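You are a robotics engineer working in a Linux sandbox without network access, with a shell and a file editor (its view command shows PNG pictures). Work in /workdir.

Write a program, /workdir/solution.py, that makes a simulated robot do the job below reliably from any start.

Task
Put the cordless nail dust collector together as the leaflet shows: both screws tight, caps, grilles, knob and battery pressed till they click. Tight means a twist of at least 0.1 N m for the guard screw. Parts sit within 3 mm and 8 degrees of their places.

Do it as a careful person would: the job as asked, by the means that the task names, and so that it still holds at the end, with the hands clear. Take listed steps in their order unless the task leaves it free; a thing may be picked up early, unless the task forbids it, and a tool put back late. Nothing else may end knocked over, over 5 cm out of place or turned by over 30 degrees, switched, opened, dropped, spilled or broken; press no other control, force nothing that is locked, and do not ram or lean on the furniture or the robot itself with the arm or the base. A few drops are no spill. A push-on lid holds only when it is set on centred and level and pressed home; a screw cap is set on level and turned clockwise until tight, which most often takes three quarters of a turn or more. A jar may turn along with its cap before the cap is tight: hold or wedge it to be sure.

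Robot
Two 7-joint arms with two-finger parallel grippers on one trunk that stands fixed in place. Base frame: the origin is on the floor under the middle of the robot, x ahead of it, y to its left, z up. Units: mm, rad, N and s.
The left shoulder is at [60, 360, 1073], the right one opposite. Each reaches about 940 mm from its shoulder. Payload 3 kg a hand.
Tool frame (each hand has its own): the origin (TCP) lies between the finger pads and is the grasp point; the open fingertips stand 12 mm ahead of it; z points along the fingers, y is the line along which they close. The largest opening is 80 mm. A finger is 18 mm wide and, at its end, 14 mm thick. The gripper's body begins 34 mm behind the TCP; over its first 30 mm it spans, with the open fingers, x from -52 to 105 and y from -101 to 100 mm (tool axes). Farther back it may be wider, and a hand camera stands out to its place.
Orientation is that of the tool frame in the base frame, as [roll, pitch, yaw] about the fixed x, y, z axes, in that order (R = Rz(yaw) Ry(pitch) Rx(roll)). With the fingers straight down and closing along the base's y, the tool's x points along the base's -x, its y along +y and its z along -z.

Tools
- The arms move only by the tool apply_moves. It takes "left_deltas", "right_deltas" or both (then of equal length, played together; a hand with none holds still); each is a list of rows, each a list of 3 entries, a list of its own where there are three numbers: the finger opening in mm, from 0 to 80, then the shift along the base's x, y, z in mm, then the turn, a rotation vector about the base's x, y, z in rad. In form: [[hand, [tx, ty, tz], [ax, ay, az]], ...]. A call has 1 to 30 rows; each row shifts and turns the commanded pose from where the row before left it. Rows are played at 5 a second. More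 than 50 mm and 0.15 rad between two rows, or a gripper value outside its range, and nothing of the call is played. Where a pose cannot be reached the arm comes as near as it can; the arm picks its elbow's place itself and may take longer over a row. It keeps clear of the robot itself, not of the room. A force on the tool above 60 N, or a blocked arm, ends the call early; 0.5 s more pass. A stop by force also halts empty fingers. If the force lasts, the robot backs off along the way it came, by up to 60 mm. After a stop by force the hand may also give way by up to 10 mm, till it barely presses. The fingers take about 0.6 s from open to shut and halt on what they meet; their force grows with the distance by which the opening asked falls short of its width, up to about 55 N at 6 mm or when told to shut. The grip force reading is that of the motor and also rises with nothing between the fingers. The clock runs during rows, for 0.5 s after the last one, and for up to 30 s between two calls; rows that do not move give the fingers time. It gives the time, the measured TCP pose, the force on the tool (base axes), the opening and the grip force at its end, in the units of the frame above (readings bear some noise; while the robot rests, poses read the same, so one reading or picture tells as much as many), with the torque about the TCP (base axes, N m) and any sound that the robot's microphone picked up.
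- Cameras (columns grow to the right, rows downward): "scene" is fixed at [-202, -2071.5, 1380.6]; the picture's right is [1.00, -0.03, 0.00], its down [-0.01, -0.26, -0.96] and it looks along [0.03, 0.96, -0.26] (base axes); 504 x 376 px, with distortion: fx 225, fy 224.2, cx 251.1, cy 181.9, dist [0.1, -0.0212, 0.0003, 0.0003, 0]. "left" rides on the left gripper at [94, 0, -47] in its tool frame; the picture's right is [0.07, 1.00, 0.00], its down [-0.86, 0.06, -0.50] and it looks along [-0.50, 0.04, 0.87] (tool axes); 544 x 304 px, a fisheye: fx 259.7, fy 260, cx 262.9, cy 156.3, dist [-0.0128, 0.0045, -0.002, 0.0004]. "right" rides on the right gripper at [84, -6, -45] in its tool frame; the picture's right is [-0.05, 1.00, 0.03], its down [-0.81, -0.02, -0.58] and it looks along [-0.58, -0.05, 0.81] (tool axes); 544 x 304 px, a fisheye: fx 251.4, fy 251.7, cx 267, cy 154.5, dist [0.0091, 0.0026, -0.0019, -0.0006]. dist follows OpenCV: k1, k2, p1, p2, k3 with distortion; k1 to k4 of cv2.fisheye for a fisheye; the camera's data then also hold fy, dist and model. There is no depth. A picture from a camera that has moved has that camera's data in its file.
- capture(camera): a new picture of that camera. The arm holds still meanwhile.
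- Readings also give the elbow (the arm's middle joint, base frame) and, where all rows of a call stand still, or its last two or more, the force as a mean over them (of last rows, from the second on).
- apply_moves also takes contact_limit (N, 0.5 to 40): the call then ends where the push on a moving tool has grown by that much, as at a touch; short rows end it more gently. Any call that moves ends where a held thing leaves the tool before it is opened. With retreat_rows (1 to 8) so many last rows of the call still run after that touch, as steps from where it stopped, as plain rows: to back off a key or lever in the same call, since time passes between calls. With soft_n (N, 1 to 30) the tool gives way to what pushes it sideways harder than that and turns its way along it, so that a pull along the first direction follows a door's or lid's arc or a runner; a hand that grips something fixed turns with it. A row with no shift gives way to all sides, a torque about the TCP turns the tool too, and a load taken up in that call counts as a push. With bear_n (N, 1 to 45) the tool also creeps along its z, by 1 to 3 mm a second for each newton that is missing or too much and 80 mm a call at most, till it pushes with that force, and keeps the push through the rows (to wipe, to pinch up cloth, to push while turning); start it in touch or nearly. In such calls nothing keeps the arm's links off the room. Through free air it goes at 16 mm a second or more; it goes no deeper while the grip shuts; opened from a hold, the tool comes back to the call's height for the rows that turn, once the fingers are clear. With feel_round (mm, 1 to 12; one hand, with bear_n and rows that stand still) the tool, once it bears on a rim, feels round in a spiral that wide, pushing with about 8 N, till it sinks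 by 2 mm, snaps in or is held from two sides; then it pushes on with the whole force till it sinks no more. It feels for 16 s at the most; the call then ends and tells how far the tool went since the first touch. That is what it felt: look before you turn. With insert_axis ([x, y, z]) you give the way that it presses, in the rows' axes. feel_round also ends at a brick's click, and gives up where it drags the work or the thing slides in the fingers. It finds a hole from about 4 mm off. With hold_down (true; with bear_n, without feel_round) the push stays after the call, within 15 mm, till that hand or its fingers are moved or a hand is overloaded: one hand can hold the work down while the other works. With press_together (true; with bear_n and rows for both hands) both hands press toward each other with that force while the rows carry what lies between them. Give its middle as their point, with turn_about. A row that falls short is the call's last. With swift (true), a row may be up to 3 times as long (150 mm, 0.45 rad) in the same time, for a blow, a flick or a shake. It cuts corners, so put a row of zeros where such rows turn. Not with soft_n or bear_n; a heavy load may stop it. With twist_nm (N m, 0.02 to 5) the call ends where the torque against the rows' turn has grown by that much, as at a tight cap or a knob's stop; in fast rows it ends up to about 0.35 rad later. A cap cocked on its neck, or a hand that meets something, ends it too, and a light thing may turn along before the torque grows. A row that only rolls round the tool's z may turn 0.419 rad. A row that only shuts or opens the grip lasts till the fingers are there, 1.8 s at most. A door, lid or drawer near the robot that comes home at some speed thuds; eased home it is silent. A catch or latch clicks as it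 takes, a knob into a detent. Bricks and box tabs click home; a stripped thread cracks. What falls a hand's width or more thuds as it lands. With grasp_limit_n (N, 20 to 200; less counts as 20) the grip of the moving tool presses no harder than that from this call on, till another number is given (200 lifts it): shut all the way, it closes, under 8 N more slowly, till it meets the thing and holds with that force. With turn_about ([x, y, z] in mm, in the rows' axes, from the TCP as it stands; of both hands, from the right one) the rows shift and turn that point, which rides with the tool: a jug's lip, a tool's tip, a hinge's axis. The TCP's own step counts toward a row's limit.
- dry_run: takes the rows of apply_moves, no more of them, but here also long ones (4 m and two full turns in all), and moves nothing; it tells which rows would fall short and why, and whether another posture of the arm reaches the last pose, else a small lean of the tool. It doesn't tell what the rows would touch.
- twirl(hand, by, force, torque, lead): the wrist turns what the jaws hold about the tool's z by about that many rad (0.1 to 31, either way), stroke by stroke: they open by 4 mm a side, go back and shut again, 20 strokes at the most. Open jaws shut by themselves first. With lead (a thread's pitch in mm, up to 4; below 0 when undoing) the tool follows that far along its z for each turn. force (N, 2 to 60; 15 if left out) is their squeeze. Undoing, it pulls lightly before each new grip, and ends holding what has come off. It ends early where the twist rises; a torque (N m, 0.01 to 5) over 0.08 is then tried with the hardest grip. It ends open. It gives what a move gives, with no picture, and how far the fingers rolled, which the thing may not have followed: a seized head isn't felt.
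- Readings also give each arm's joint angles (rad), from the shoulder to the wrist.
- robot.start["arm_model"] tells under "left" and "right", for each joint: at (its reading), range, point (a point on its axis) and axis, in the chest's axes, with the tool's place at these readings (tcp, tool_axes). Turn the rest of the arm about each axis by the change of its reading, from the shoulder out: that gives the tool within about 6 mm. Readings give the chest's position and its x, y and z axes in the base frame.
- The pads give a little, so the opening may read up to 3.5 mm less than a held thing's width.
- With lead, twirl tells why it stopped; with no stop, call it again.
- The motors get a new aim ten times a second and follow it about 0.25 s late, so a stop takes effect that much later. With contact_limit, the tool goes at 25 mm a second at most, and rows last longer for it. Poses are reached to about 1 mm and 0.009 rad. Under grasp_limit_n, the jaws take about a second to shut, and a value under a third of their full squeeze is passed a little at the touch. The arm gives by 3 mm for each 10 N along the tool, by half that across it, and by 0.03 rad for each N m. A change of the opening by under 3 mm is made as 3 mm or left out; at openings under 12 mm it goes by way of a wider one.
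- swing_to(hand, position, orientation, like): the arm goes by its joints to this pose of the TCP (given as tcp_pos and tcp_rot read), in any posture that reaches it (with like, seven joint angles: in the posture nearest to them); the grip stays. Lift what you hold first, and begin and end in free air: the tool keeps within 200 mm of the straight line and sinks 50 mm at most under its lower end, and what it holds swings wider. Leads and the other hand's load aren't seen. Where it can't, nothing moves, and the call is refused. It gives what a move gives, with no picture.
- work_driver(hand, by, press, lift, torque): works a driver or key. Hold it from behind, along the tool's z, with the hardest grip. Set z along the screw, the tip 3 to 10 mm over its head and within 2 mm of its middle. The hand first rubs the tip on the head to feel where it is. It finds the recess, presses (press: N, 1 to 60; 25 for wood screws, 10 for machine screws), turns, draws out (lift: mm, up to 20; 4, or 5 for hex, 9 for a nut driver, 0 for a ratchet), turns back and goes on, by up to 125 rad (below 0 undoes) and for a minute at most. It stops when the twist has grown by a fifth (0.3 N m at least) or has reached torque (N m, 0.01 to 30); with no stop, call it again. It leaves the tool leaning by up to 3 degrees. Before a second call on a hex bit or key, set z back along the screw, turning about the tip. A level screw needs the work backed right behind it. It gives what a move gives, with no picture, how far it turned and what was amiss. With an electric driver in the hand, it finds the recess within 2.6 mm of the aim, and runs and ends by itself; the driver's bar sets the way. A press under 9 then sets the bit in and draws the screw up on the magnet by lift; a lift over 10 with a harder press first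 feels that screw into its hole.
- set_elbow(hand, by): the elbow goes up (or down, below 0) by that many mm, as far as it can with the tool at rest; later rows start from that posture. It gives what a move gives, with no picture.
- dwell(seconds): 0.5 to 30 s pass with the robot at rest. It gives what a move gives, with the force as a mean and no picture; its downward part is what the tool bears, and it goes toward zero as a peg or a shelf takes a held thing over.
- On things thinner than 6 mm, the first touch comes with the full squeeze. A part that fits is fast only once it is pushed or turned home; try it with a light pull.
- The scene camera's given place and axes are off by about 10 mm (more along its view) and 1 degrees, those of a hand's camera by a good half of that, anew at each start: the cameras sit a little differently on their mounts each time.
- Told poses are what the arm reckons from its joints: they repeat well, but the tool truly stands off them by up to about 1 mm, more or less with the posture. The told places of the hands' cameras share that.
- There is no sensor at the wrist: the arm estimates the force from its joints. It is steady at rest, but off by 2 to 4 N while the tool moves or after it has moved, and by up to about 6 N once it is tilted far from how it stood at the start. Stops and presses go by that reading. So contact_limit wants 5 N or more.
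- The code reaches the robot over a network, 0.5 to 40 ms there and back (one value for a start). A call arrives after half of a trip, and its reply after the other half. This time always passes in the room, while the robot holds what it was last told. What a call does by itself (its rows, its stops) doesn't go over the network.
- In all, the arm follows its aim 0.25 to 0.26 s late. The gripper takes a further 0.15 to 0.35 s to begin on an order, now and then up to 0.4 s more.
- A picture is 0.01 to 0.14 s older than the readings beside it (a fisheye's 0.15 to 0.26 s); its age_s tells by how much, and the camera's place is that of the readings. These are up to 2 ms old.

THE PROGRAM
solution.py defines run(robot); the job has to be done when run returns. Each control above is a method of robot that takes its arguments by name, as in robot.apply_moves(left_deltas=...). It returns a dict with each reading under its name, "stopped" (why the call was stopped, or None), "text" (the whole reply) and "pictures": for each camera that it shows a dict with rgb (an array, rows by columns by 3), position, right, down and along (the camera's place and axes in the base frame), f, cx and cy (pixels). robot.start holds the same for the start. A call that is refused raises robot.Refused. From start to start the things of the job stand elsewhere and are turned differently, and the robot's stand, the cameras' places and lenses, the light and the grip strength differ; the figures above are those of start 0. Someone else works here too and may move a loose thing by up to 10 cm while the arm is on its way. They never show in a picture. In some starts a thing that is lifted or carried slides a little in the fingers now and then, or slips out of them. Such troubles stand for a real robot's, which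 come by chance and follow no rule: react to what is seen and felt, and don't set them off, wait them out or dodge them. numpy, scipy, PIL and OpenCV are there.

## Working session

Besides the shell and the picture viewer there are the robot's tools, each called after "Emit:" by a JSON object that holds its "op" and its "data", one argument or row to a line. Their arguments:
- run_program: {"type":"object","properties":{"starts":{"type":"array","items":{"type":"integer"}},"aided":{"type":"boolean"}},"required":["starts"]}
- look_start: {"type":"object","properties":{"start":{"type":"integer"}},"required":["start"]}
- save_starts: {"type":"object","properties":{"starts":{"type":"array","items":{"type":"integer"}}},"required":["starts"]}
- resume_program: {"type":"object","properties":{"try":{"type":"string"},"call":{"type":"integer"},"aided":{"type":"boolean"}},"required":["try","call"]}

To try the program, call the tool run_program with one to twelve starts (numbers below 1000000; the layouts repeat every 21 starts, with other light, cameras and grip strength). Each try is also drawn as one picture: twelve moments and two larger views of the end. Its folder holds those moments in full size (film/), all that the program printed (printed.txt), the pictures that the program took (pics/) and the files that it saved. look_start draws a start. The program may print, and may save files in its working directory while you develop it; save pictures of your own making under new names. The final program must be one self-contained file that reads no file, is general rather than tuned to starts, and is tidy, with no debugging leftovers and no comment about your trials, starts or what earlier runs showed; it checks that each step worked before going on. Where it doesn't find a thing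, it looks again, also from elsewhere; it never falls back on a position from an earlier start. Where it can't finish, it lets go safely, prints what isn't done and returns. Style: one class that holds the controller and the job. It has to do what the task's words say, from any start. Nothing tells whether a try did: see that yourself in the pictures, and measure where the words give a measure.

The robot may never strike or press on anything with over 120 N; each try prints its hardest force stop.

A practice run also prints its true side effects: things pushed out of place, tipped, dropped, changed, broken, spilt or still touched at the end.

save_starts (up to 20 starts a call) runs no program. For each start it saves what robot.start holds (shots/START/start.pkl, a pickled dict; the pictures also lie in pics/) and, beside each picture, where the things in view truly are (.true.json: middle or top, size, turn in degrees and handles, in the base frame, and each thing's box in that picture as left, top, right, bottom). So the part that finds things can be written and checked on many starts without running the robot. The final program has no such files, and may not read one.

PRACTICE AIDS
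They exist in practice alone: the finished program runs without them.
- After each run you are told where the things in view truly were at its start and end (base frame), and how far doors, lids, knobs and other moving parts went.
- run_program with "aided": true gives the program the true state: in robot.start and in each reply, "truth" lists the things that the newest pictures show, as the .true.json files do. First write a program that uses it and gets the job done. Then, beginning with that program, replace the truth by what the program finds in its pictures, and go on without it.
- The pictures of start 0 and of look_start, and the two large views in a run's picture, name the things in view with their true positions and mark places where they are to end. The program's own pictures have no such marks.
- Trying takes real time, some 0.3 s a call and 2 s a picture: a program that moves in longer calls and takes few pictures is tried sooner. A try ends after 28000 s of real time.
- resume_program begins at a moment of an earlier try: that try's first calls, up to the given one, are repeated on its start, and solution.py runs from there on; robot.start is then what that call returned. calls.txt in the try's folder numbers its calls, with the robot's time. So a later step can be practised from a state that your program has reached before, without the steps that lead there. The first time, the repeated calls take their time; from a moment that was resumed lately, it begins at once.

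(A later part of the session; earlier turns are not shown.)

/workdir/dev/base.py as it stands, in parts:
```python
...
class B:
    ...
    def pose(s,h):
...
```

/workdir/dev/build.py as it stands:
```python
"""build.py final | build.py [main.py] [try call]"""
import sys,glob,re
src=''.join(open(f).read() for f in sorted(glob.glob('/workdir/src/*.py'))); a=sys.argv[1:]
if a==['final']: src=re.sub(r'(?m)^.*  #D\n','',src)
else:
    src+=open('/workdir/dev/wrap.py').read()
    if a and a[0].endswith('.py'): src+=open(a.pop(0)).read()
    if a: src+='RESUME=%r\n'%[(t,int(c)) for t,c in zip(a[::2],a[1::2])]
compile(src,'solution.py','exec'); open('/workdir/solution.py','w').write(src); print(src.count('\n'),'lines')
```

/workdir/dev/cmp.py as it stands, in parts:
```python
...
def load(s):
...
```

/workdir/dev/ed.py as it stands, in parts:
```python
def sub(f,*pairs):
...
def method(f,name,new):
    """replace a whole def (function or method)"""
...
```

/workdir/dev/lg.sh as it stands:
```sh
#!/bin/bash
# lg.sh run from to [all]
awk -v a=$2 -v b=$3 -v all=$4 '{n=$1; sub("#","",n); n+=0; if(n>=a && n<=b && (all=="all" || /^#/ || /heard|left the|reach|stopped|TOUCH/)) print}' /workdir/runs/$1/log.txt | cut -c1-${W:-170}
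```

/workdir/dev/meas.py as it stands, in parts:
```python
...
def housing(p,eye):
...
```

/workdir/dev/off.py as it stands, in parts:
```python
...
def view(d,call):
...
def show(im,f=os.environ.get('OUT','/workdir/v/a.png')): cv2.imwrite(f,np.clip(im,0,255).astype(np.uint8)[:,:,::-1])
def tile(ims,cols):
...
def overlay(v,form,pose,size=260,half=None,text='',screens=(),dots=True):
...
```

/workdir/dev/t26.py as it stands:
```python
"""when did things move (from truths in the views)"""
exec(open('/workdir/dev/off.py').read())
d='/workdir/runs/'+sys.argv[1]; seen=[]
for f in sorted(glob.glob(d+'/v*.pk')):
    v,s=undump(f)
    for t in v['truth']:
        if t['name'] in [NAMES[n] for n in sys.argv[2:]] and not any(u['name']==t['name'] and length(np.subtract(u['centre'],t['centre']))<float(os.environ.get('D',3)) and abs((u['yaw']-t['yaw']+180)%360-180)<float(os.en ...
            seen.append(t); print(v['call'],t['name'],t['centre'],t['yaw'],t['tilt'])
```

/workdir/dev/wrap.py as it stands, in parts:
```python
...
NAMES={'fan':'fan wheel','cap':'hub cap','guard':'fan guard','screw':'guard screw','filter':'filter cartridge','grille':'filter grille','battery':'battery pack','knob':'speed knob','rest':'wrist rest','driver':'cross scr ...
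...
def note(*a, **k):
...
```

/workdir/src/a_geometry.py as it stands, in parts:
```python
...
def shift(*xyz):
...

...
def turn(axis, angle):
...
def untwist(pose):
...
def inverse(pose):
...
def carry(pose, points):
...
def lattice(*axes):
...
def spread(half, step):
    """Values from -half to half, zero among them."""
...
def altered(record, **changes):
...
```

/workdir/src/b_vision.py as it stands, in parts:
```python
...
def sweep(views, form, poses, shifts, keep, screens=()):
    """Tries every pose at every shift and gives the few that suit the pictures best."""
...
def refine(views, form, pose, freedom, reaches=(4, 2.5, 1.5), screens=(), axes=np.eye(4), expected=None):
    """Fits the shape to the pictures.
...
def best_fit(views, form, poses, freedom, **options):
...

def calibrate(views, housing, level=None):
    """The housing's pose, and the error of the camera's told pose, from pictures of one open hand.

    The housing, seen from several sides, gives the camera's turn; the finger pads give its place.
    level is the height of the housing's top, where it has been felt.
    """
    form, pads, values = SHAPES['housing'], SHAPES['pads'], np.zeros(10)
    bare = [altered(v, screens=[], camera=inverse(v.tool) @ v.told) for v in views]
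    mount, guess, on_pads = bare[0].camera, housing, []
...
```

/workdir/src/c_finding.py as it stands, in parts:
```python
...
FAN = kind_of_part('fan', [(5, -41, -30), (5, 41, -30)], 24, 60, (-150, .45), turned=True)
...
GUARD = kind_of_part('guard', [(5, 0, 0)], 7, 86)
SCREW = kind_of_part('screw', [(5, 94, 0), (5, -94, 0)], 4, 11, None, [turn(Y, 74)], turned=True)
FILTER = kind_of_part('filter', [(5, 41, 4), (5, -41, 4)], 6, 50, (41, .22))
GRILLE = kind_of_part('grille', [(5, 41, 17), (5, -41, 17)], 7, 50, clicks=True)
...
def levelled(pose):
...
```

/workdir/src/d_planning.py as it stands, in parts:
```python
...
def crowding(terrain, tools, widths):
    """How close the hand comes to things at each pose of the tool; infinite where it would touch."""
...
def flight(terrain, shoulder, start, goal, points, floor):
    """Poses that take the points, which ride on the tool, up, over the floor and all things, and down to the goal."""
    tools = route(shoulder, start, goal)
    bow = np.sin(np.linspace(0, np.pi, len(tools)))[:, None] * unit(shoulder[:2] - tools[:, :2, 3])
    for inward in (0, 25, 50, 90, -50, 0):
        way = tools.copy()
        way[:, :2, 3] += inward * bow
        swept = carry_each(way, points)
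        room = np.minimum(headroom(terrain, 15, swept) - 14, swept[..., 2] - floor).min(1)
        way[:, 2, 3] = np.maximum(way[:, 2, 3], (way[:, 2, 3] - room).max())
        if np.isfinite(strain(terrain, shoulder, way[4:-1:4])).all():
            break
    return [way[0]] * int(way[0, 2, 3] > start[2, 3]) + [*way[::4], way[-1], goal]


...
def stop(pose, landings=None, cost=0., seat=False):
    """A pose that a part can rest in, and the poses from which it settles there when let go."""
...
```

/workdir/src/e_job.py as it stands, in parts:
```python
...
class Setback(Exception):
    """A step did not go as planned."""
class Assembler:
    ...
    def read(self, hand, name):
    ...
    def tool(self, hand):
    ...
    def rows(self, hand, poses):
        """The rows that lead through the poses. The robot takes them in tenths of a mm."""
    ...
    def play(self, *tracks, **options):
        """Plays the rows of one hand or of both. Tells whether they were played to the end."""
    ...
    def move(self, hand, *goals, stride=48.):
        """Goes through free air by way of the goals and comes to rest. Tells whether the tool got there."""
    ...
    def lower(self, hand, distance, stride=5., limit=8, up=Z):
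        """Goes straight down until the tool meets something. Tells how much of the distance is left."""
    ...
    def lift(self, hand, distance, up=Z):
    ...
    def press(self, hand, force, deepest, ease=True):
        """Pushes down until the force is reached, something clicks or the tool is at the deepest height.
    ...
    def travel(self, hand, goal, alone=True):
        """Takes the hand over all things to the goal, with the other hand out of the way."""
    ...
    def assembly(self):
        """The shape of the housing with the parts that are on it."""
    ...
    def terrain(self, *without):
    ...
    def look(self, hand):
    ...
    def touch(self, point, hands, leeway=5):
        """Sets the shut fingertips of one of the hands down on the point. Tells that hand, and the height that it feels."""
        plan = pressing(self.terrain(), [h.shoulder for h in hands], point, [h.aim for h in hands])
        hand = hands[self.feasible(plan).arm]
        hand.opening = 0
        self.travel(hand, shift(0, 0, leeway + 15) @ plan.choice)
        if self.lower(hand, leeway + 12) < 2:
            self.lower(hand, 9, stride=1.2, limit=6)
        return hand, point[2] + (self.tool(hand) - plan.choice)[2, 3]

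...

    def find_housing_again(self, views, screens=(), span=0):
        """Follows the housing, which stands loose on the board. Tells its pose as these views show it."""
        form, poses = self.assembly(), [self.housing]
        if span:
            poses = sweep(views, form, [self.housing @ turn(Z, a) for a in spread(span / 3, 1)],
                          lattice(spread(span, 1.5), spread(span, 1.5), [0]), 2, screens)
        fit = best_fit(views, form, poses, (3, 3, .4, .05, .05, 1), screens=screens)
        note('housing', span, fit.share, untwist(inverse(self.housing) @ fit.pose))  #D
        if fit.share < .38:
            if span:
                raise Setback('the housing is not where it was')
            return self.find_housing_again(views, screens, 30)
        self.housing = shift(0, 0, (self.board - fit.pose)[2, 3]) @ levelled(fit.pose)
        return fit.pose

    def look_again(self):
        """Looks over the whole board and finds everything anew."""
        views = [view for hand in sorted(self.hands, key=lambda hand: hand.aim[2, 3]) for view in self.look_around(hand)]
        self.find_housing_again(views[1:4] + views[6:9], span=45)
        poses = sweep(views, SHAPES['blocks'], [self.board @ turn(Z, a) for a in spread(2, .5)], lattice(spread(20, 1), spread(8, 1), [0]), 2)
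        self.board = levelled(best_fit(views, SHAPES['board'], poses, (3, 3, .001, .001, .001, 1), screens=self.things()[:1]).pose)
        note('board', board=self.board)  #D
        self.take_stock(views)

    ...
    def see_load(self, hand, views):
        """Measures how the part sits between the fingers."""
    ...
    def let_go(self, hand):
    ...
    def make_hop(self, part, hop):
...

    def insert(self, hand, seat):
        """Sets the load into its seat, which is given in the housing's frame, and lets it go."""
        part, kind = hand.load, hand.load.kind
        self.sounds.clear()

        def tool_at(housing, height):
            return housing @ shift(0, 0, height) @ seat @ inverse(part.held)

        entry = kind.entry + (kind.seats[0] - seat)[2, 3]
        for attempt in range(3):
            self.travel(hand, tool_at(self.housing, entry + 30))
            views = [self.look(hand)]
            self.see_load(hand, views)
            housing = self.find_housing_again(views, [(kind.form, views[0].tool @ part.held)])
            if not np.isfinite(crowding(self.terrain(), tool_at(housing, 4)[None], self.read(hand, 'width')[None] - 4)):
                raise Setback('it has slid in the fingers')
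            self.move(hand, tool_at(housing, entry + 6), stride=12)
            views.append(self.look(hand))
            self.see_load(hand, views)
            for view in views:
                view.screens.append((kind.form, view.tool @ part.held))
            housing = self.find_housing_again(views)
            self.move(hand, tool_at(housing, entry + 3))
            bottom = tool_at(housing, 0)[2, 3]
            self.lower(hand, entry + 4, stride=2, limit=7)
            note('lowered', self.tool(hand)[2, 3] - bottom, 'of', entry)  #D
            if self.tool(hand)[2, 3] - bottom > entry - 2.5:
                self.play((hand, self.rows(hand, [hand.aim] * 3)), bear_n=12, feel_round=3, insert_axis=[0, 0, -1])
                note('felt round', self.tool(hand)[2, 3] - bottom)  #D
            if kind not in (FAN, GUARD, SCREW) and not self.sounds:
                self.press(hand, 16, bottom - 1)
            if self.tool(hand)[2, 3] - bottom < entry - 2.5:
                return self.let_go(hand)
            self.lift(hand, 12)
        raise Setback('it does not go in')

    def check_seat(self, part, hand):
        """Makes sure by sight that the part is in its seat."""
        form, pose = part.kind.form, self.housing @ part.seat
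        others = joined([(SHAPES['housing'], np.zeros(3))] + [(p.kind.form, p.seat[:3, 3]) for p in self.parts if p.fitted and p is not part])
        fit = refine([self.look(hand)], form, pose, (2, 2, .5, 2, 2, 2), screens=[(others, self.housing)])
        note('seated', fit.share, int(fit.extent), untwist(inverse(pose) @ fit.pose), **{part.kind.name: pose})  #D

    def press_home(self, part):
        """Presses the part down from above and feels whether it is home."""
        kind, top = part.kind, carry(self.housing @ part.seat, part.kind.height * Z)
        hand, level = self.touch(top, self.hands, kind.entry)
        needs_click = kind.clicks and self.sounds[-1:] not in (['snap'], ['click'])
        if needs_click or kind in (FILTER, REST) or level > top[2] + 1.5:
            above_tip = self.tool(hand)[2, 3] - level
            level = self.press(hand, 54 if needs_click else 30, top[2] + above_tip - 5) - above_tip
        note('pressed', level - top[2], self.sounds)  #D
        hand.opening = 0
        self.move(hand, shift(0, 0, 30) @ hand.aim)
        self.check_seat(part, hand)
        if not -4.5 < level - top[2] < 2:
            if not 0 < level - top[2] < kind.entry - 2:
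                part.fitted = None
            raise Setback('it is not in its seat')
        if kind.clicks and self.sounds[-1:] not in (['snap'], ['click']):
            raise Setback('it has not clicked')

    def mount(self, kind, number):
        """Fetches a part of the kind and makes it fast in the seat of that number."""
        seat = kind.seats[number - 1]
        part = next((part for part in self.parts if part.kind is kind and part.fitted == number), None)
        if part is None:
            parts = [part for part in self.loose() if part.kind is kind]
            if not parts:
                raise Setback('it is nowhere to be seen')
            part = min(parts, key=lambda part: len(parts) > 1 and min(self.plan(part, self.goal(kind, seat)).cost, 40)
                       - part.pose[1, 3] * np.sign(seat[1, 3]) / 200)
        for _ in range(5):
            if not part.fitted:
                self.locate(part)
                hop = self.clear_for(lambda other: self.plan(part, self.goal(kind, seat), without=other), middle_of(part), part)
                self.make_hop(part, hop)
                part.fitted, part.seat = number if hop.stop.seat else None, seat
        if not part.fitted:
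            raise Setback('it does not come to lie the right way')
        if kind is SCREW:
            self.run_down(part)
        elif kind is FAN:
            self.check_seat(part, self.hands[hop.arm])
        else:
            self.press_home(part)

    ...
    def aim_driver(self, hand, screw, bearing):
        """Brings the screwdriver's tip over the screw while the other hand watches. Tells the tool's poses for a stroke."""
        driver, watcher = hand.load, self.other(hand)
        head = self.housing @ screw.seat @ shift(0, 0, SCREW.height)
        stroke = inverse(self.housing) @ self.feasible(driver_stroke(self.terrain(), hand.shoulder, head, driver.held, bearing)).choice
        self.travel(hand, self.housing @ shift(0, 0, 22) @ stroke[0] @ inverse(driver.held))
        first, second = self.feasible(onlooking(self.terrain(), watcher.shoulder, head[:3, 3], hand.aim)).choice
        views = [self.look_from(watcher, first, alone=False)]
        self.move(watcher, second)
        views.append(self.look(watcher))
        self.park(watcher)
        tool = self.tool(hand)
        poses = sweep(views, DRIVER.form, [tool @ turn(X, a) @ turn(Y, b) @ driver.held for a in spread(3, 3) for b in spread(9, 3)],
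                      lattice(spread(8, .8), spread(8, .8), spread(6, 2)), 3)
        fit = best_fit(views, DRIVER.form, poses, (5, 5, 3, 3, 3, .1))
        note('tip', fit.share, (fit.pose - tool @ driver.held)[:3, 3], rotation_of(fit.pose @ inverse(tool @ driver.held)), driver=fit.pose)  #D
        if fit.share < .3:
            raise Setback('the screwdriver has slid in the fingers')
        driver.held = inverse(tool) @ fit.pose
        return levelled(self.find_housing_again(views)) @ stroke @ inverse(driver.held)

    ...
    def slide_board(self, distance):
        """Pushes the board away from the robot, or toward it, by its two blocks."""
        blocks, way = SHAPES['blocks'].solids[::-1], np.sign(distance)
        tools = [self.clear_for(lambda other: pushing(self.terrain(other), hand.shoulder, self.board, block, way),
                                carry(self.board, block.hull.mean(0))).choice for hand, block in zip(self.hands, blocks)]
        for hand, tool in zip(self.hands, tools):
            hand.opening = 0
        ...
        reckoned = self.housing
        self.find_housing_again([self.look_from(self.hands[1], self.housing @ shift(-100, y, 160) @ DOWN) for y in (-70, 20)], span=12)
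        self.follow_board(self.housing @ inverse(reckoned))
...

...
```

```bash
cd /workdir && W=210 dev/lg.sh 036_start4 395 406 all | grep -v "housing 0"; W=210 dev/lg.sh 036_start4 429 450 all; D=1.2 python3 dev/t26.py 036_start4 housing
```

```text
  395 r n15 t715/960 [653.8 -90.8 844.9] F [2. 0. 1.] M0.01 w69.0/46 
#396   slid? 0.46 0.49 [-0.8 -0.  -0.7 -0.   4.1  0.1]
#396 held 0.46 55 [-0.8 -0.2  0. ] [-0.5  1.2 -0.2] filter@[654. -91. 831.] err[0.  0.3 0.5] t1/0
  397 r n4 t717/962 [654.1 -92.2 820.5] F [1. 1. 2.] M0.01 w69.0/46 
#398   slid? 0.45 0.51 [ 2.   0.2 -1.3  0.6 -5.2  0.5]
#398 held 0.45 111 [ 0.  -0.1 -0.1] [-0.4 -0.2 -0.3] filter@[654. -92. 807.] err[0.4 0.2 0.2] t1/1
  399 r n2 t718/963 [655.2 -91.  817.5] F [1. 0. 1.] M0.12 w69.0/47 
  400 r n6 t719/965 [654.5 -91.1 815.8] F [2. 0. 1.] M0.13 w69.0/46 conta=7 TOUCH5
#400 lowered 7.21 of 6.00
  401 r n3 t725/977 [654.9 -89.  811.1] F [1. 0. 5.] M0.21 w69.0/46 bear_=12 feel_=3 the right tool went since the first touch: [0.4, 1.9, -4.5]|stopped in row 3 (right hand): it sank and bears again, or is hel
#401 felt round 2.51
  402 r n1 t726/979 [655.  -88.9 811.1] F [-2. -1. 11.] M-0.05 w69.0/46 
  403 r n1 t727/980 [655.  -88.9 811. ] F [-0.  0. 14.] M0.08 w69.0/46 
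  404 r n1 t728/982 [655.  -88.9 811. ] F [-1. -0. 17.] M0.12 w69.0/46 
  405 r n1 t728/983 [655.  -88.9 811. ] F [1. 0. 5.] M0.08 w69.0/46 
  406 r n2 t730/985 [655.  -88.9 811. ] F [1. 0. 3.] M0.08 w76.9/0 
  429 r n13 t758/1017 [ 652.4 -173.7  843.7] F [2. 1. 0.] M0.11 w69.0/46 
#430   slid? 0.45 0.54 [-0.8 -0.  -0.3 -0.1  2.5 -0.1]
#430 held 0.45 60 [-0.4 -0.  -0.1] [-1.3  0.3  0.2] filter@[ 652. -173.  832.] err[0.5 0.1 0.7] t1/0
#430 housing 0 0.69 [ 0.4  1.7 -0.5  0.   0.  -0.2]
  431 r n4 t760/1020 [ 651.9 -172.3  819.7] F [1. 0. 0.] M0.10 w69.0/46 
#432   slid? 0.47 0.57 [-0.2  0.2 -0.4  0.7  1.7 -0.7]
#432 held 0.47 121 [ 0.1  0.  -0.2] [-0.2  0.3 -0.3] filter@[ 652. -172.  808.] err[ 0.2 -0.6  0.9] t0/1
#432 housing 0 0.62 [-0.3  0.4 -0.4  0.   0.   0.2]
  433 r n2 t761/1021 [ 652.  -172.4  816.6] F [-0.  0.  2.] M0.24 w69.0/46 
  434 r n6 t762/1024 [ 652.1 -171.8  811.8] F [2. 0. 1.] M0.18 w69.0/46 conta=7 TOUCH6
#434 lowered 4.63 of 6.00
  435 r n3 t774/1058 [ 646.5 -179.1  809.3] F [3. 0. 5.] M0.92 w69.0/46 bear_=12 feel_=3 the right tool went since the first touch: [-5.7, -7.2, -2.6]
#435 felt round 2.13
  436 r n1 t775/1060 [ 646.6 -179.   809.2] F [ 2.  1. 13.] M0.92 w69.0/46 
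  437 r n1 t776/1062 [ 646.7 -178.9  809.2] F [ 2.  1. 19.] M1.09 w69.0/46 
  438 r n1 t776/1064 [ 646.6 -178.9  809.2] F [5. 3. 6.] M0.61 w69.0/46 
  439 r n2 t778/1067 [ 646.6 -178.9  809.2] F [0. 2. 1.] M-0.06 w76.9/0 
  440 r n3 t779/1067 [ 645.  -179.5  830.4] F [0. 2. 0.] M0.02 w76.9/0 
  441 r n6 t781/1069 [ 650.1 -171.   836.8] F [ 0. -0.  0.] M0.11 w0.0/36 
  442 r n4 t783/1071 [ 650.3 -171.   819. ] F [1. 1. 3.] M0.12 w0.0/36 conta=8 TOUCH4
  443 r n8 t784/1074 [ 650.2 -170.9  819. ] F [0. 1. 3.] M0.13 w0.0/36 conta=6 TOUCH4
  444 r n1 t785/1076 [ 650.2 -170.9  818.8] F [-3. -1. 11.] M0.12 w0.0/36 
  445 r n1 t785/1078 [ 650.4 -170.7  818.5] F [ 0.  1. 16.] M0.17 w0.0/36 
  446 r n1 t786/1080 [ 650.8 -170.9  817.8] F [ 0.  0. 22.] M0.23 w0.0/35 
  447 r n1 t787/1082 [ 650.9 -170.9  817.6] F [-1. -0. 26.] M0.25 w0.0/36 
  448 r n1 t787/1083 [ 651.  -171.   817.5] F [ 1. -1. 28.] M0.25 w0.0/35 
  449 r n2 t788/1086 [ 651.1 -171.   817.6] F [1. 1. 3.] M0.15 w0.0/35 
#449 pressed -0.33 []
  450 r n2 t789/1087 [ 650.6 -171.1  847.4] F [ 0.  2. -0.] M-0.03 w0.0/35 
3 dust collector housing [733.0, -132.0, 766.0] -92.0 0
54 dust collector housing [648.0, -129.0, 766.0] -92.0 0
248 dust collector housing [649.0, -131.0, 766.0] -92.0 0
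451 dust collector housing [645.0, -136.0, 766.0] -94.0 0
```

```bash
cd /workdir && cat > dev/t27.py <<'E'
exec(open('/workdir/dev/off.py').read())
d=sys.argv[1]; L=open('/workdir/runs/%s/log.txt'%d).read()
calls=[int(c) for c in re.findall(r'(?m)^#(\d+) held',L)][1::2]; ims=[]
for c in calls:
    V=[view(d,c-2)[0]]; v,a=view(d,c); V.append(v); p=[h.load for h in a.hands if h.load][0]
    for v in V: v.screens.append((p.kind.form,v.tool@p.held))
    form=a.assembly(); t=[t for t in v.truth if t['name']==NAMES['housing']][0]; o=[]
    for dx,dy in((0,0),(2.5,2.5),(-2.5,-2.5),(2.5,-2.5)):
        f=refine(V,form,shift(dx,dy,0)@a.housing,(3,3,.4,.05,.05,1)); o.append('%5.1f %5.1f %.2f'%(*(f.pose[:2,3]-t['centre'][:2]),f.share))
    t0=time.time(); P=sweep(V,form,[shift(2.5,-2.5,0)@a.housing@turn(Z,k) for k in(-1,0,1)],lattice(spread(5,.5),spread(5,.5),[0]),1)
    f=refine(V,form,P[0],(3,3,.4,.05,.05,1),reaches=(2.5,1.5)); print(c,p.kind.name[:4],v.hand[0],' | '.join(o),'|| %5.1f %5.1f %.2f %.2fs'%(*(f.pose[:2,3]-t['centre'][:2]),f.share,time.time()-t0))
    if p.kind in(FILTER,GRILLE,SCREW): ims.append(overlay(V[1],form,f.pose,540,half=230)[80:460])
show(tile(ims,3))
E
python3 dev/t27.py 036_start4
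```

```text
69 fan r   0.5  -0.5 0.84 |   1.9   1.9 0.37 |   0.2  -1.6 0.56 |   1.3  -1.4 0.48 ||   0.5  -0.5 0.84 0.04s
88 fan l   0.4  -1.0 0.75 |   1.3   0.1 0.44 |   0.0  -2.7 0.45 |   1.0  -2.3 0.49 ||   0.5  -1.0 0.75 0.05s
107 cap r   0.6  -0.6 0.75 |   2.3   2.0 0.32 |  -0.5  -2.2 0.43 |   2.1  -2.9 0.26 ||   0.6  -0.6 0.75 0.05s
141 cap l   0.4  -1.0 0.70 |   2.1   1.2 0.30 |  -1.2  -3.5 0.27 |   1.5  -3.0 0.30 ||   0.5  -1.0 0.70 0.06s
173 guar l   0.8  -1.3 0.76 |   2.3   0.4 0.36 |  -1.3  -3.6 0.19 |   2.8  -3.3 0.22 ||   0.8  -1.3 0.76 0.04s
197 scre r   0.2  -1.2 0.72 |   1.0   0.4 0.47 |  -1.5  -3.1 0.41 |   2.2  -3.9 0.43 ||   0.2  -1.2 0.72 0.08s
273 scre r   0.5  -1.0 0.72 |   1.0   0.7 0.48 |  -0.0  -2.1 0.57 |   2.3  -3.3 0.38 ||   0.5  -1.0 0.71 0.09s
398 filt r   0.4  -3.1 0.54 |   1.6  -1.4 0.45 |  -1.4  -5.4 0.31 |   2.6  -4.8 0.18 ||   0.5  -0.9 0.71 0.07s
432 filt r   0.5  -1.0 0.62 |   2.2   0.0 0.23 |  -1.3  -3.3 0.24 |   3.4  -4.3 0.17 ||   0.4  -1.0 0.61 0.08s
464 gril r   0.4  -1.0 0.62 |   2.8   1.2 0.24 |  -2.0  -2.7 0.26 |   2.7  -3.2 0.27 ||   0.4  -1.0 0.62 0.11s
```

View /workdir/v/a.png

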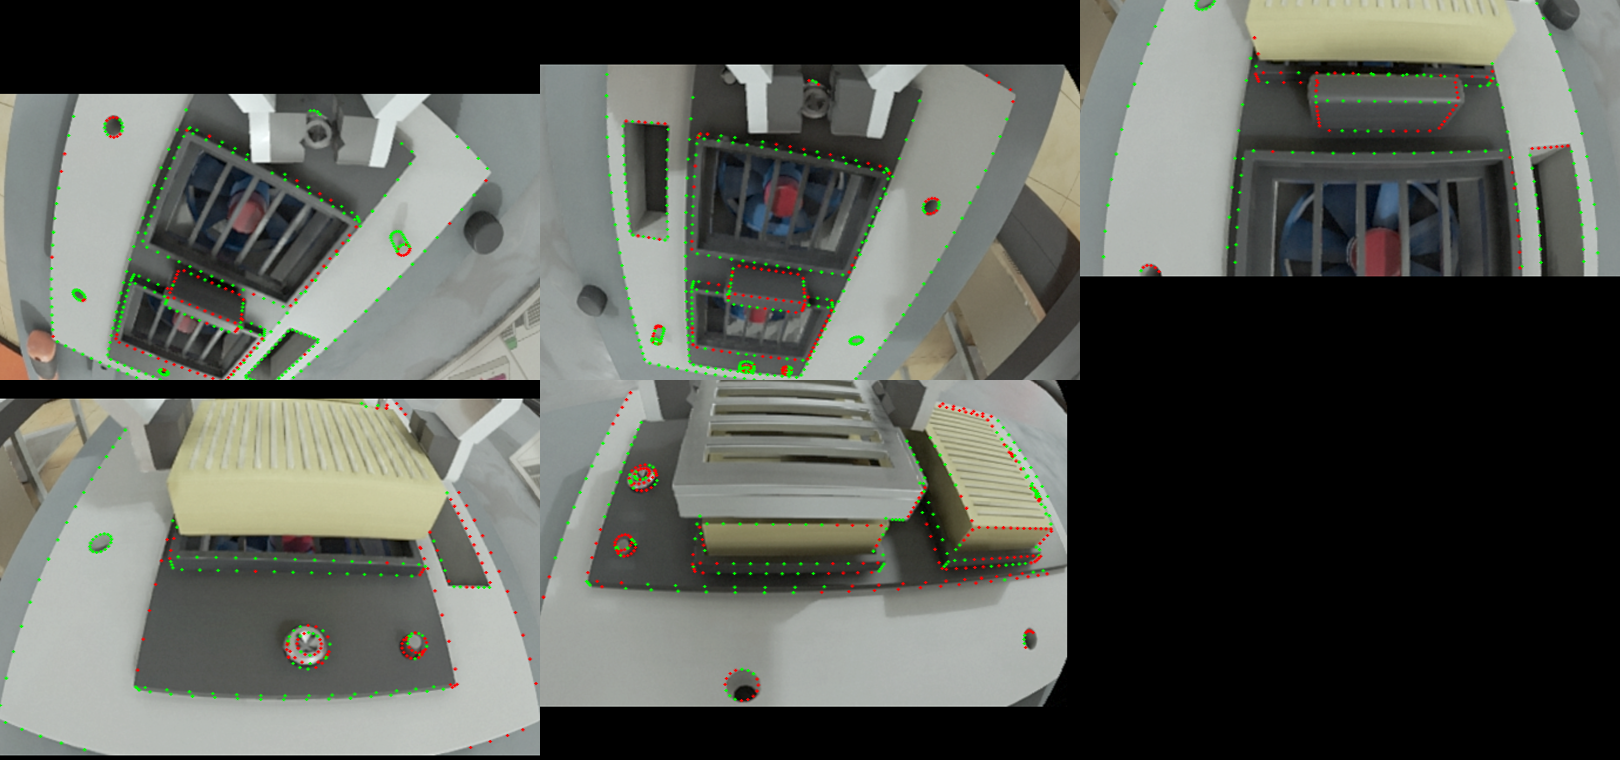

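```bash
cd /workdir && python3 - <<'E'
exec(open('/workdir/dev/ed.py').read())
sub('b','''def calibrate(views,''','''def follow(views, form, pose, spans, axis, angles, freedom, screens=()):
    """Fits a shape that may have moved by the spans, and turned about the axis by one of the angles."""
    middle = carry(pose, form.middle)
    poses = [shift(*middle) @ turn(axis, angle) @ shift(*-middle) @ pose for angle in angles]
    shifts = lattice(*[spread(span, max(max(spans) / 24, .5)) for span in spans])
    return best_fit(views, form, [pose] + sweep(views, form, poses, shifts, 2, screens), freedom, screens=screens)


def calibrate(views,''')
method('e','find_housing_again','''
    def find_housing_again(self, views, height=.4):
        """Follows the housing, which stands loose on the board. Tells its pose as these views show it."""
        for span, enough in ((5, .5), (36, .36)):
            fit = follow(views, self.assembly(), self.housing, (span, span, 0), Z, spread(span / 3, 1), (3, 3, height, .05, .05, 1))
            note('housing', span, fit.share, untwist(inverse(self.housing) @ fit.pose), housing=fit.pose)  #D
            if fit.share > enough:
                self.housing = shift(0, 0, (self.board - fit.pose)[2, 3]) @ levelled(fit.pose)
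                return levelled(fit.pose)
        raise Setback('the housing is not where it was')
''')
sub('e','views[1:4] + views[6:9], span=45)','views[1:4] + views[6:9])','for y in (-70, 20)], span=12)','for y in (-70, 20)])',
'levelled(self.find_housing_again(views)) @ stroke','self.find_housing_again(views, height=3) @ stroke')
method('e','insert','''
    def insert(self, hand, seat):
        """Sets the load into its seat, which is given in the housing's frame, and lets it go."""
        part, kind = hand.load, hand.load.kind
        entry = kind.entry + (kind.seats[0] - seat)[2, 3]
        self.sounds.clear()

        def tool_at(height):
            return housing @ shift(0, 0, height) @ seat @ inverse(part.held)

        def outside():
            return (self.tool(hand) - tool_at(entry - 2.5))[2, 3] > 0

        for _ in range(3):
            housing, views = self.housing, []
            self.travel(hand, tool_at(entry + 30))
            for height in (6, 3):
                views.append(self.look(hand))
                self.see_load(hand, views)
                housing = self.find_housing_again([altered(v, screens=[*v.screens, (kind.form, v.tool @ part.held)]) for v in views])
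                if not np.isfinite(crowding(self.terrain(), tool_at(4)[None], self.read(hand, 'width')[None] - 4)):
                    raise Setback('it has slid in the fingers')
                self.move(hand, tool_at(entry + height), stride=12)
            self.lower(hand, entry + 4, stride=2, limit=7)
            note('lowered', (self.tool(hand) - tool_at(0))[:3, 3], 'of', entry)  #D
            if (outside() or kind not in (FAN, GUARD, SCREW)) and not self.sounds:
                self.press(hand, 10 if kind is SCREW else 16, tool_at(-1)[2, 3])
                note('pushed', (self.tool(hand) - tool_at(0))[:3, 3])  #D
            if outside():
                self.play((hand, self.rows(hand, [hand.aim] * 3)), bear_n=12, feel_round=3, insert_axis=[0, 0, -1])
                note('felt round', (self.tool(hand) - tool_at(0))[:3, 3])  #D
            if not outside():
                return self.let_go(hand)
            self.lift(hand, 12)
        raise Setback('it does not go in')
''')
method('e','check_seat','''
    def check_seat(self, part, hand):
        """Makes sure by sight that the part is in its seat, or on its way into it."""
        views, form, number = [self.look(hand)], part.kind.form, part.fitted
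        part.fitted, part.pose = None, self.housing @ part.seat
        pose = self.find_housing_again([altered(v, screens=[*v.screens, (form, part.pose)]) for v in views]) @ part.seat
        depth = part.kind.entry / 2 * (part.kind is not FAN)
        fit = follow(views, form, shift(0, 0, depth) @ pose, (1, 1, depth), Z, [0], (.7, .7, 1, 1, 1, 1), [(self.assembly(), self.housing)])
        note('seated', fit.share, int(fit.extent), untwist(inverse(pose) @ fit.pose), **{part.kind.name: pose})  #D
        part.fitted = number
''')
sub('e','''        self.move(hand, shift(0, 0, 30) @ hand.aim)
        self.check_seat(part, hand)
''','''        self.move(hand, shift(0, 0, 30) @ hand.aim)
''','''                self.make_hop(part, hop)
                part.fitted, part.seat = number if hop.stop.seat else None, seat
''','''                self.make_hop(part, hop)
                if hop.stop.seat:
                    part.fitted, part.seat = number, seat
                    self.check_seat(part, self.hands[hop.arm])
''','''        elif kind is FAN:
            self.check_seat(part, self.hands[hop.arm])
        else:
''','''        elif kind is not FAN:
''','''        hand.opening = 0
        self.move(hand, shift(0, 0, 30) @ hand.aim)''','''        self.move(hand, shift(0, 0, 30) @ hand.aim)''')
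sub('d','''        way[:, 2, 3] = np.maximum(way[:, 2, 3], (way[:, 2, 3] - room).max())
''','''        apart = np.abs(np.subtract.outer(*[np.arange(len(way))] * 2))
        way[:, 2, 3] = np.maximum(way[:, 2, 3], (way[:, 2, 3] - room - 9 * np.maximum(apart - 6, 0)).max(1))
''')
E
grep -l "left the tool" runs/*/log.txt runs/*/printed.txt 2>/dev/null | tr '\n' ' '; python3 dev/build.py
```

```text
runs/018_start18/log.txt runs/036_start18/log.txt runs/036_start4/log.txt 1803 lines
```

Emit:
{"op": "run_program", "data": {
  "starts": [4,6],
  "aided": true
}}

```text
start 4: the program ran to its end; ended at 1373 s after 787 calls; force stops 0; side effects: none; picture: runs/037_start4/film.png
truly, at the start (base frame, mm): fan guard middle [859.0, 193.0, 751.0], turned -69.0 degrees; fan wheel middle [659.0, 290.0, 748.0], turned 146.0 degrees; filter cartridge middle [841.0, -332.0, 749.0], turned 27.0 degrees; fan wheel middle [577.0, 27.0, 748.0], turned -9.0 degrees; filter cartridge middle [821.0, -425.0, 749.0], turned 81.0 degrees; wrist rest middle [583.0, 198.0, 756.0], turned 80.0 degrees; hub cap middle [575.0, -86.0, 744.0], turned -113.0 degrees; guard screw middle [676.0, -453.0, 744.0], turned -76.0 degrees; filter grille middle [839.0, -522.0, 745.0], turned 163.0 degrees; hub cap middle [728.0, 240.0, 744.0], turned 120.0 degrees; guard screw middle [674.0, -416.0, 744.0], turned -62.0 degrees; filter grille middle [647.0, -557.0, 745.0], turned 18.0 degrees; speed knob middle [882.0, -39.0, 747.0], turned 137.0 degrees; battery pack middle [726.0, -435.0, 749.0], turned -102.0 degrees; dust collector housing middle [733.0, -132.0, 766.0], turned -92.0 degrees; dust collector board middle [728.0, -132.0, 741.0], turned -92.0 degrees
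truly, at the end (base frame, mm): fan guard middle [738.0, -127.0, 793.0], turned -92.0 degrees; filter cartridge middle [739.0, -86.0, 795.0], turned 88.0 degrees; filter cartridge middle [737.0, -168.0, 795.0], turned 89.0 degrees; wrist rest middle [666.0, -126.0, 789.0], turned 89.0 degrees; filter grille middle [739.0, -86.0, 804.0], turned 88.0 degrees; guard screw middle [740.0, -33.0, 782.0], turned 28.0 degrees; filter grille middle [737.0, -168.0, 804.0], turned -91.0 degrees; speed knob middle [803.0, -58.0, 790.0], turned 103.0 degrees; battery pack middle [801.0, -168.0, 781.0], turned -91.0 degrees; cross screwdriver middle [607.0, -421.0, 755.0], turned -93.0 degrees
sim 1373 real 1842 cpu 160 calls 787

start 6: the program ran to its end; ended at 1445 s after 649 calls; force stops 0; side effects: dx board hangs over the edge; picture: runs/037_start6/film.png
truly, at the start (base frame, mm): fan guard middle [797.0, 142.0, 752.0], turned 85.0 degrees; fan wheel middle [717.0, 307.0, 749.0], turned 20.0 degrees; filter cartridge middle [808.0, -310.0, 750.0], turned -176.0 degrees; fan wheel middle [561.0, 3.0, 749.0], turned -66.0 degrees; filter cartridge middle [787.0, -422.0, 750.0], turned -79.0 degrees; wrist rest middle [563.0, 181.0, 757.0], turned 94.0 degrees; filter grille middle [817.0, -501.0, 746.0], turned -96.0 degrees; hub cap middle [577.0, -184.0, 745.0], turned -154.0 degrees; guard screw middle [743.0, -513.0, 744.0], turned -2.0 degrees; filter grille middle [698.0, -564.0, 746.0], turned 49.0 degrees; speed knob middle [720.0, -316.0, 748.0], turned 159.0 degrees; battery pack middle [786.0, -565.0, 750.0], turned 164.0 degrees; cross screwdriver middle [587.0, -417.0, 756.0], turned -91.0 degrees; dust collector housing middle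 [714.0, -130.0, 767.0], turned -91.0 degrees; dust collector board middle [709.0, -130.0, 742.0], turned -91.0 degrees
truly, at the end (base frame, mm): fan guard middle [644.0, -130.0, 794.0], turned 88.0 degrees; fan wheel middle [644.0, -89.0, 761.0], turned -67.0 degrees; filter cartridge middle [736.0, -307.0, 750.0], turned -176.0 degrees; fan wheel middle [642.0, -171.0, 761.0], turned -31.0 degrees; filter cartridge middle [716.0, -420.0, 750.0], turned -79.0 degrees; wrist rest middle [761.0, 154.0, 757.0], turned 104.0 degrees; hub cap middle [645.0, -89.0, 776.0], turned 63.0 degrees; guard screw middle [641.0, -224.0, 783.0], turned -101.0 degrees; filter grille middle [748.0, -498.0, 746.0], turned -96.0 degrees; hub cap middle [642.0, -171.0, 776.0], turned -105.0 degrees; guard screw middle [646.0, -36.0, 783.0], turned 76.0 degrees; filter grille middle [629.0, -562.0, 746.0], turned 49.0 degrees; speed knob middle [608.0, -445.0, 748.0], turned 95.0 degrees; battery pack middle [717.0, -562.0, 750.0], turned 164.0 degrees; dust collector housing middle [639.0, -130.0, 767.0], turned -92.0 degrees; dust collector board middle [636.0, -128.0, 742.0], turned -91.0 degrees
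Stopped because no hand can get at it. Not done: tighten the screws, fit filter 1, fit filter 2, fit grille 1, fit grille 2, fit battery 1, fit knob 1, fit rest 1
Traceback (most recent call last):
  File "solution.py", line 1799, in run
    try: MAIN(a)
         ~~~~^^^
  File "solution.py", line 1803, in MAIN
    def MAIN(a): a.work()
                 ~~~~~~^^
  File "solution.py", line 1726, in work
    self.persist(lambda: self.slide_board(self.drawn))
    ~~~~~~~~~~~~^^^^^^^^^^^^^^^^^^^^^^^^^^^^^^^^^^^^^^
  File "solution.py", line 1706, in persist
    raise Setback(reason)
<run_path>.Setback: the board does not slide

sim 1445 real 1670 cpu 242 calls 649
```

```bash
cd /workdir && W=200 dev/lg.sh 037_start4 320 999 | grep -vE "housing 5 0.[5-9]|pick |held|inspect|plan (fan|cap|guard|filter|grille)|slid\?|TOUCH| find "; grep -E "seated|SETB" runs/037_start4/log.txt | head -8 | cut -c1-120
```

```text
#325 proud 0.06
#325 ===== tighten the screws
#336 SETBACK it slipped out of the fingers
#357 board board@[ 644.1 -130.   741.7] t0
#373 tip 0.59 [-5.1  1.1  1.7] [ 1.6  2.2 -0. ] driver@[ 650. -228.  915.] err[-2.4 -0.5  5.1] t3/89
#392 eased -0.21
#392 twists 0.23 0.10 0.36 0.08 0.00 0.07 0.14 -0.04 -0.01 0.00 -0.02 0.08 -0.08 0.32 0.26 0.54 [-0.7  0.3  0.9  2.2  1.2  0.4 -2. ]
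#399 tip 0.55 [ 0.6  0.5 -0.4] [-0.2 -0.7 -0. ] driver@[653. -38. 913.] err[-2.7  0.3  5.3] t1/86
#412 eased 0.17
#412 twists 0.19 0.14 0.54 0.36 0.36 0.58 0.58 0.59 0.78 [-0.4  0.7  0.9  1.8  0.5  0.8 -1.8]
#418 ===== fit filter 1
#433 lowered [ 0.2 -0.5  4.4] of 6.00
#438 pushed [ 0.2 -0.5  4.3]
  439 r n3 t821/1117 [654.1 -90.  814.3] F [0. 2. 1.] M-0.12 w69.0/46 bear_=12 feel_=3 the right tool went since the first touch: [0.5, 0.0, -0.2]|stopped in row 3 (right hand): it sank and bears agai
#439 felt round [ 0.7 -0.5  4.1]
#446 lowered [ 0.2 -0.2  4.3] of 6.00
#451 pushed [ 0.  -0.2  3.5]
#454 seated 0.64 61 [ 0.5  0.4  1.9  2.5  0.4 -0.3] filter@[654. -84. 795.] err[-0.7 -1.2 -1.9] t0/4
#463 pressed -0.34 []
#464 ===== fit filter 2
#479 lowered [ 0.2 -0.3  4.7] of 6.00
#484 pushed [-0.3  0.2  2.1]
#487 seated 0.82 62 [ 0.  -0.1  1.4  0.4 -1.5  0.6] filter@[ 653. -166.  796.] err[ 0.6 -0.5 -1.5] t0/2
#496 pressed -0.44 []
#497 ===== fit grille 1
#512 lowered [-0.3  0.6 -0.4] of 4.00
#516 pushed [-0.2  0.3 -0.2]
#519 seated 0.79 266 [-0.4  0.6  1.7  0.1 -0.3 -0.2] grille@[655. -84. 803.] err[-0.2 -1.  -1.6] t0/0
  525 r n1 t919/1277 [654.4 -84.2 821.7] F [-3. -1. 20.] M0.16 w0.0/35 heard: snap
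#526 pressed -0.04 ['snap']
#527 ===== fit grille 2
#537 SETBACK it slipped out of the fingers
  553 l n18 t970/1331 [583.5 -32.6 915.6] F [-0.  0. -2.] M-0.11 w79.9/0 left hand out of reach, approached as far as the arm can: row 6 (row 6: joint 1 at its end (1 is at the shoulder); short by 8.0
  554 l n2 t971/1331 [584.6 -31.2 938.4] F [-2. -1. -1.] M-0.11 w79.9/0 left hand out of reach, approached as far as the arm can: row 1 (row 1: joint 1 at its end (1 is at the shoulder); short by 22.0
#561 board board@[ 644. -130.  742.] err[ 0.2 -1.1  0.7] t0/0
#584 plan battery 10.36 right 16 [ 133. -380.  -32.] <[ 645. -433.  757.] [ 0. -0.] -11> <[ 759. -534.  757.] [0. 0.] 58>
#605 lowered [0.8 0.  2.8] of 4.00
#609 pushed [-0.3  0.2 -0. ]
#612 seated 0.43 265 [-1.3  0.3  4.1  0.2  0.4  0.2] grille@[ 654. -166.  805.] err[-1.3 -1.3 -2.2] t0/5
  617 r n1 t1088/1469 [ 653.8 -166.1  821.7] F [ 1.  1. 14.] M0.13 w0.0/32 heard: snap
#618 pressed -0.04 ['snap']
#619 ===== fit battery 1
#623 plan battery 6.29 right 10 [ -34. -356.  -42.] <[ 748. -552.  757.] [ 27. -17.] 59> <[ 611. -482.  784.] [-28.  51.] 28>
#637 plan battery 0.02 right 0 direct <[ 605. -486.  782.] [0. 0.] 28> <[ 718. -167.  800.] [-0. -0.] -1>
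#648 lowered [ 0.8  0.7 15.6] of 24.00
#655 pushed [0.7 1.  8.9]
#658 seated 0.89 51 [ 0.3  0.3  8.1 -0.   0.9  0.4] battery@[ 717. -166.  781.] err[ 0.1 -1.5 -8.5] t0/1
  667 r n1 t1156/1572 [ 715.5 -166.3  816.3] F [-0.  1. 36.] M0.00 w0.0/35 heard: snap
#668 pressed 0.56 ['snap']
#669 ===== fit knob 1
#674 plan knob 1.96 right 2 direct <[798. -36. 758.] [  1. -10.] -174> <[720. -57. 801.] [4. 9.] -21>
#680 SETBACK it slipped out of the fingers
#703 board board@[ 644. -130.  742.] err[ 0.2 -0.9  0.7] t0/0
#707 plan knob 2.52 right 0 direct <[771. -35. 756.] [-0.  0.] -9> <[719. -56. 800.] [ 0. -0.] 39>
#719 lowered [0.7 0.3 9.5] of 9.50
#723 pushed [-0.1  0.4  9.2]
  724 r n3 t1272/1703 [718.9 -55.1 800.6] F [-1.  1.  4.] M0.19 w24.4/46 bear_=12 feel_=3 the right tool went since the first touch: [-2.2, -0.3, -8.8]|stopped in row 3 (right hand): it sank and bears
#724 felt round [-1.4  0.2  0.6]
#727 seated 0.79 36 [-1.1 -0.4  0.3 -0.6 -0.4 -0. ] knob@[720. -56. 792.] err[ 0.6 -0.7 -0.2] t0/0
  737 r n1 t1284/1723 [719.3 -55.3 810.5] F [-3.  0. 43.] M0.05 w0.0/33 heard: snap
#738 pressed -0.94 ['snap']
#739 ===== fit rest 1
#744 plan rest 3.11 right 0 direct <[499. 201. 767.] [0. 0.] 80> <[ 583. -122.  798.] [ 0. -0.] 89>
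#756 lowered [0.6 0.6 0.4] of 11.00
#760 pushed [0.1 0.5 0.6]
#763 seated 0.84 19 [-0.2 -1.  -0.2 -0.1 -0.   0.2] rest@[ 583. -123.  787.] err[ 0.5 -0.3 -1.9] t0/0
#772 pressed 1.86 []
#773 ===== end
#786 slid 85.62
#74 seated 0.54 63 [ 0.4 -0.2  0.3  0.4  0.3 -0. ] fan@[ 653. -171.  761.] err[-0.2 -0.8  0.5] t0/0
#93 seated 0.59 70 [ 0.6  0.   0.1 -0.7  0.1  0. ] fan@[655. -89. 760.] err[-0.9 -0.7 -0. ] t0/0
#115 seated 0.81 34 [-0.8 -0.8  1.9 -0.5  0.2 -0. ] cap@[ 653. -171.  774.] err[-0.5 -0.6 -1.7] t0/0
#149 seated 0.70 34 [-0.4 -0.   0.6 -0.4 -0.1  0. ] cap@[655. -89. 774.] err[ 0.  -0.9 -1.9] t0/0
#179 seated 0.72 339 [ 0.3 -0.5  0.1 -0.   0.2  0.4] guard@[ 655. -131.  794.] err[ 0.5 -0.5  1.1] t0/0
#203 seated 1.25 42 [-1.   0.5  4.   0.   0.  -0. ] screw@[657. -36. 788.] err[-0.3 -0.2  0.5] t0/0
#281 seated 1.27 44 [ 0. -0.  2.  0.  0.  0.] screw@[ 653. -228.  788.] err[ 0.7 -1.7 -0.2] t0/0
#336 SETBACK it slipped out of the fingers
```

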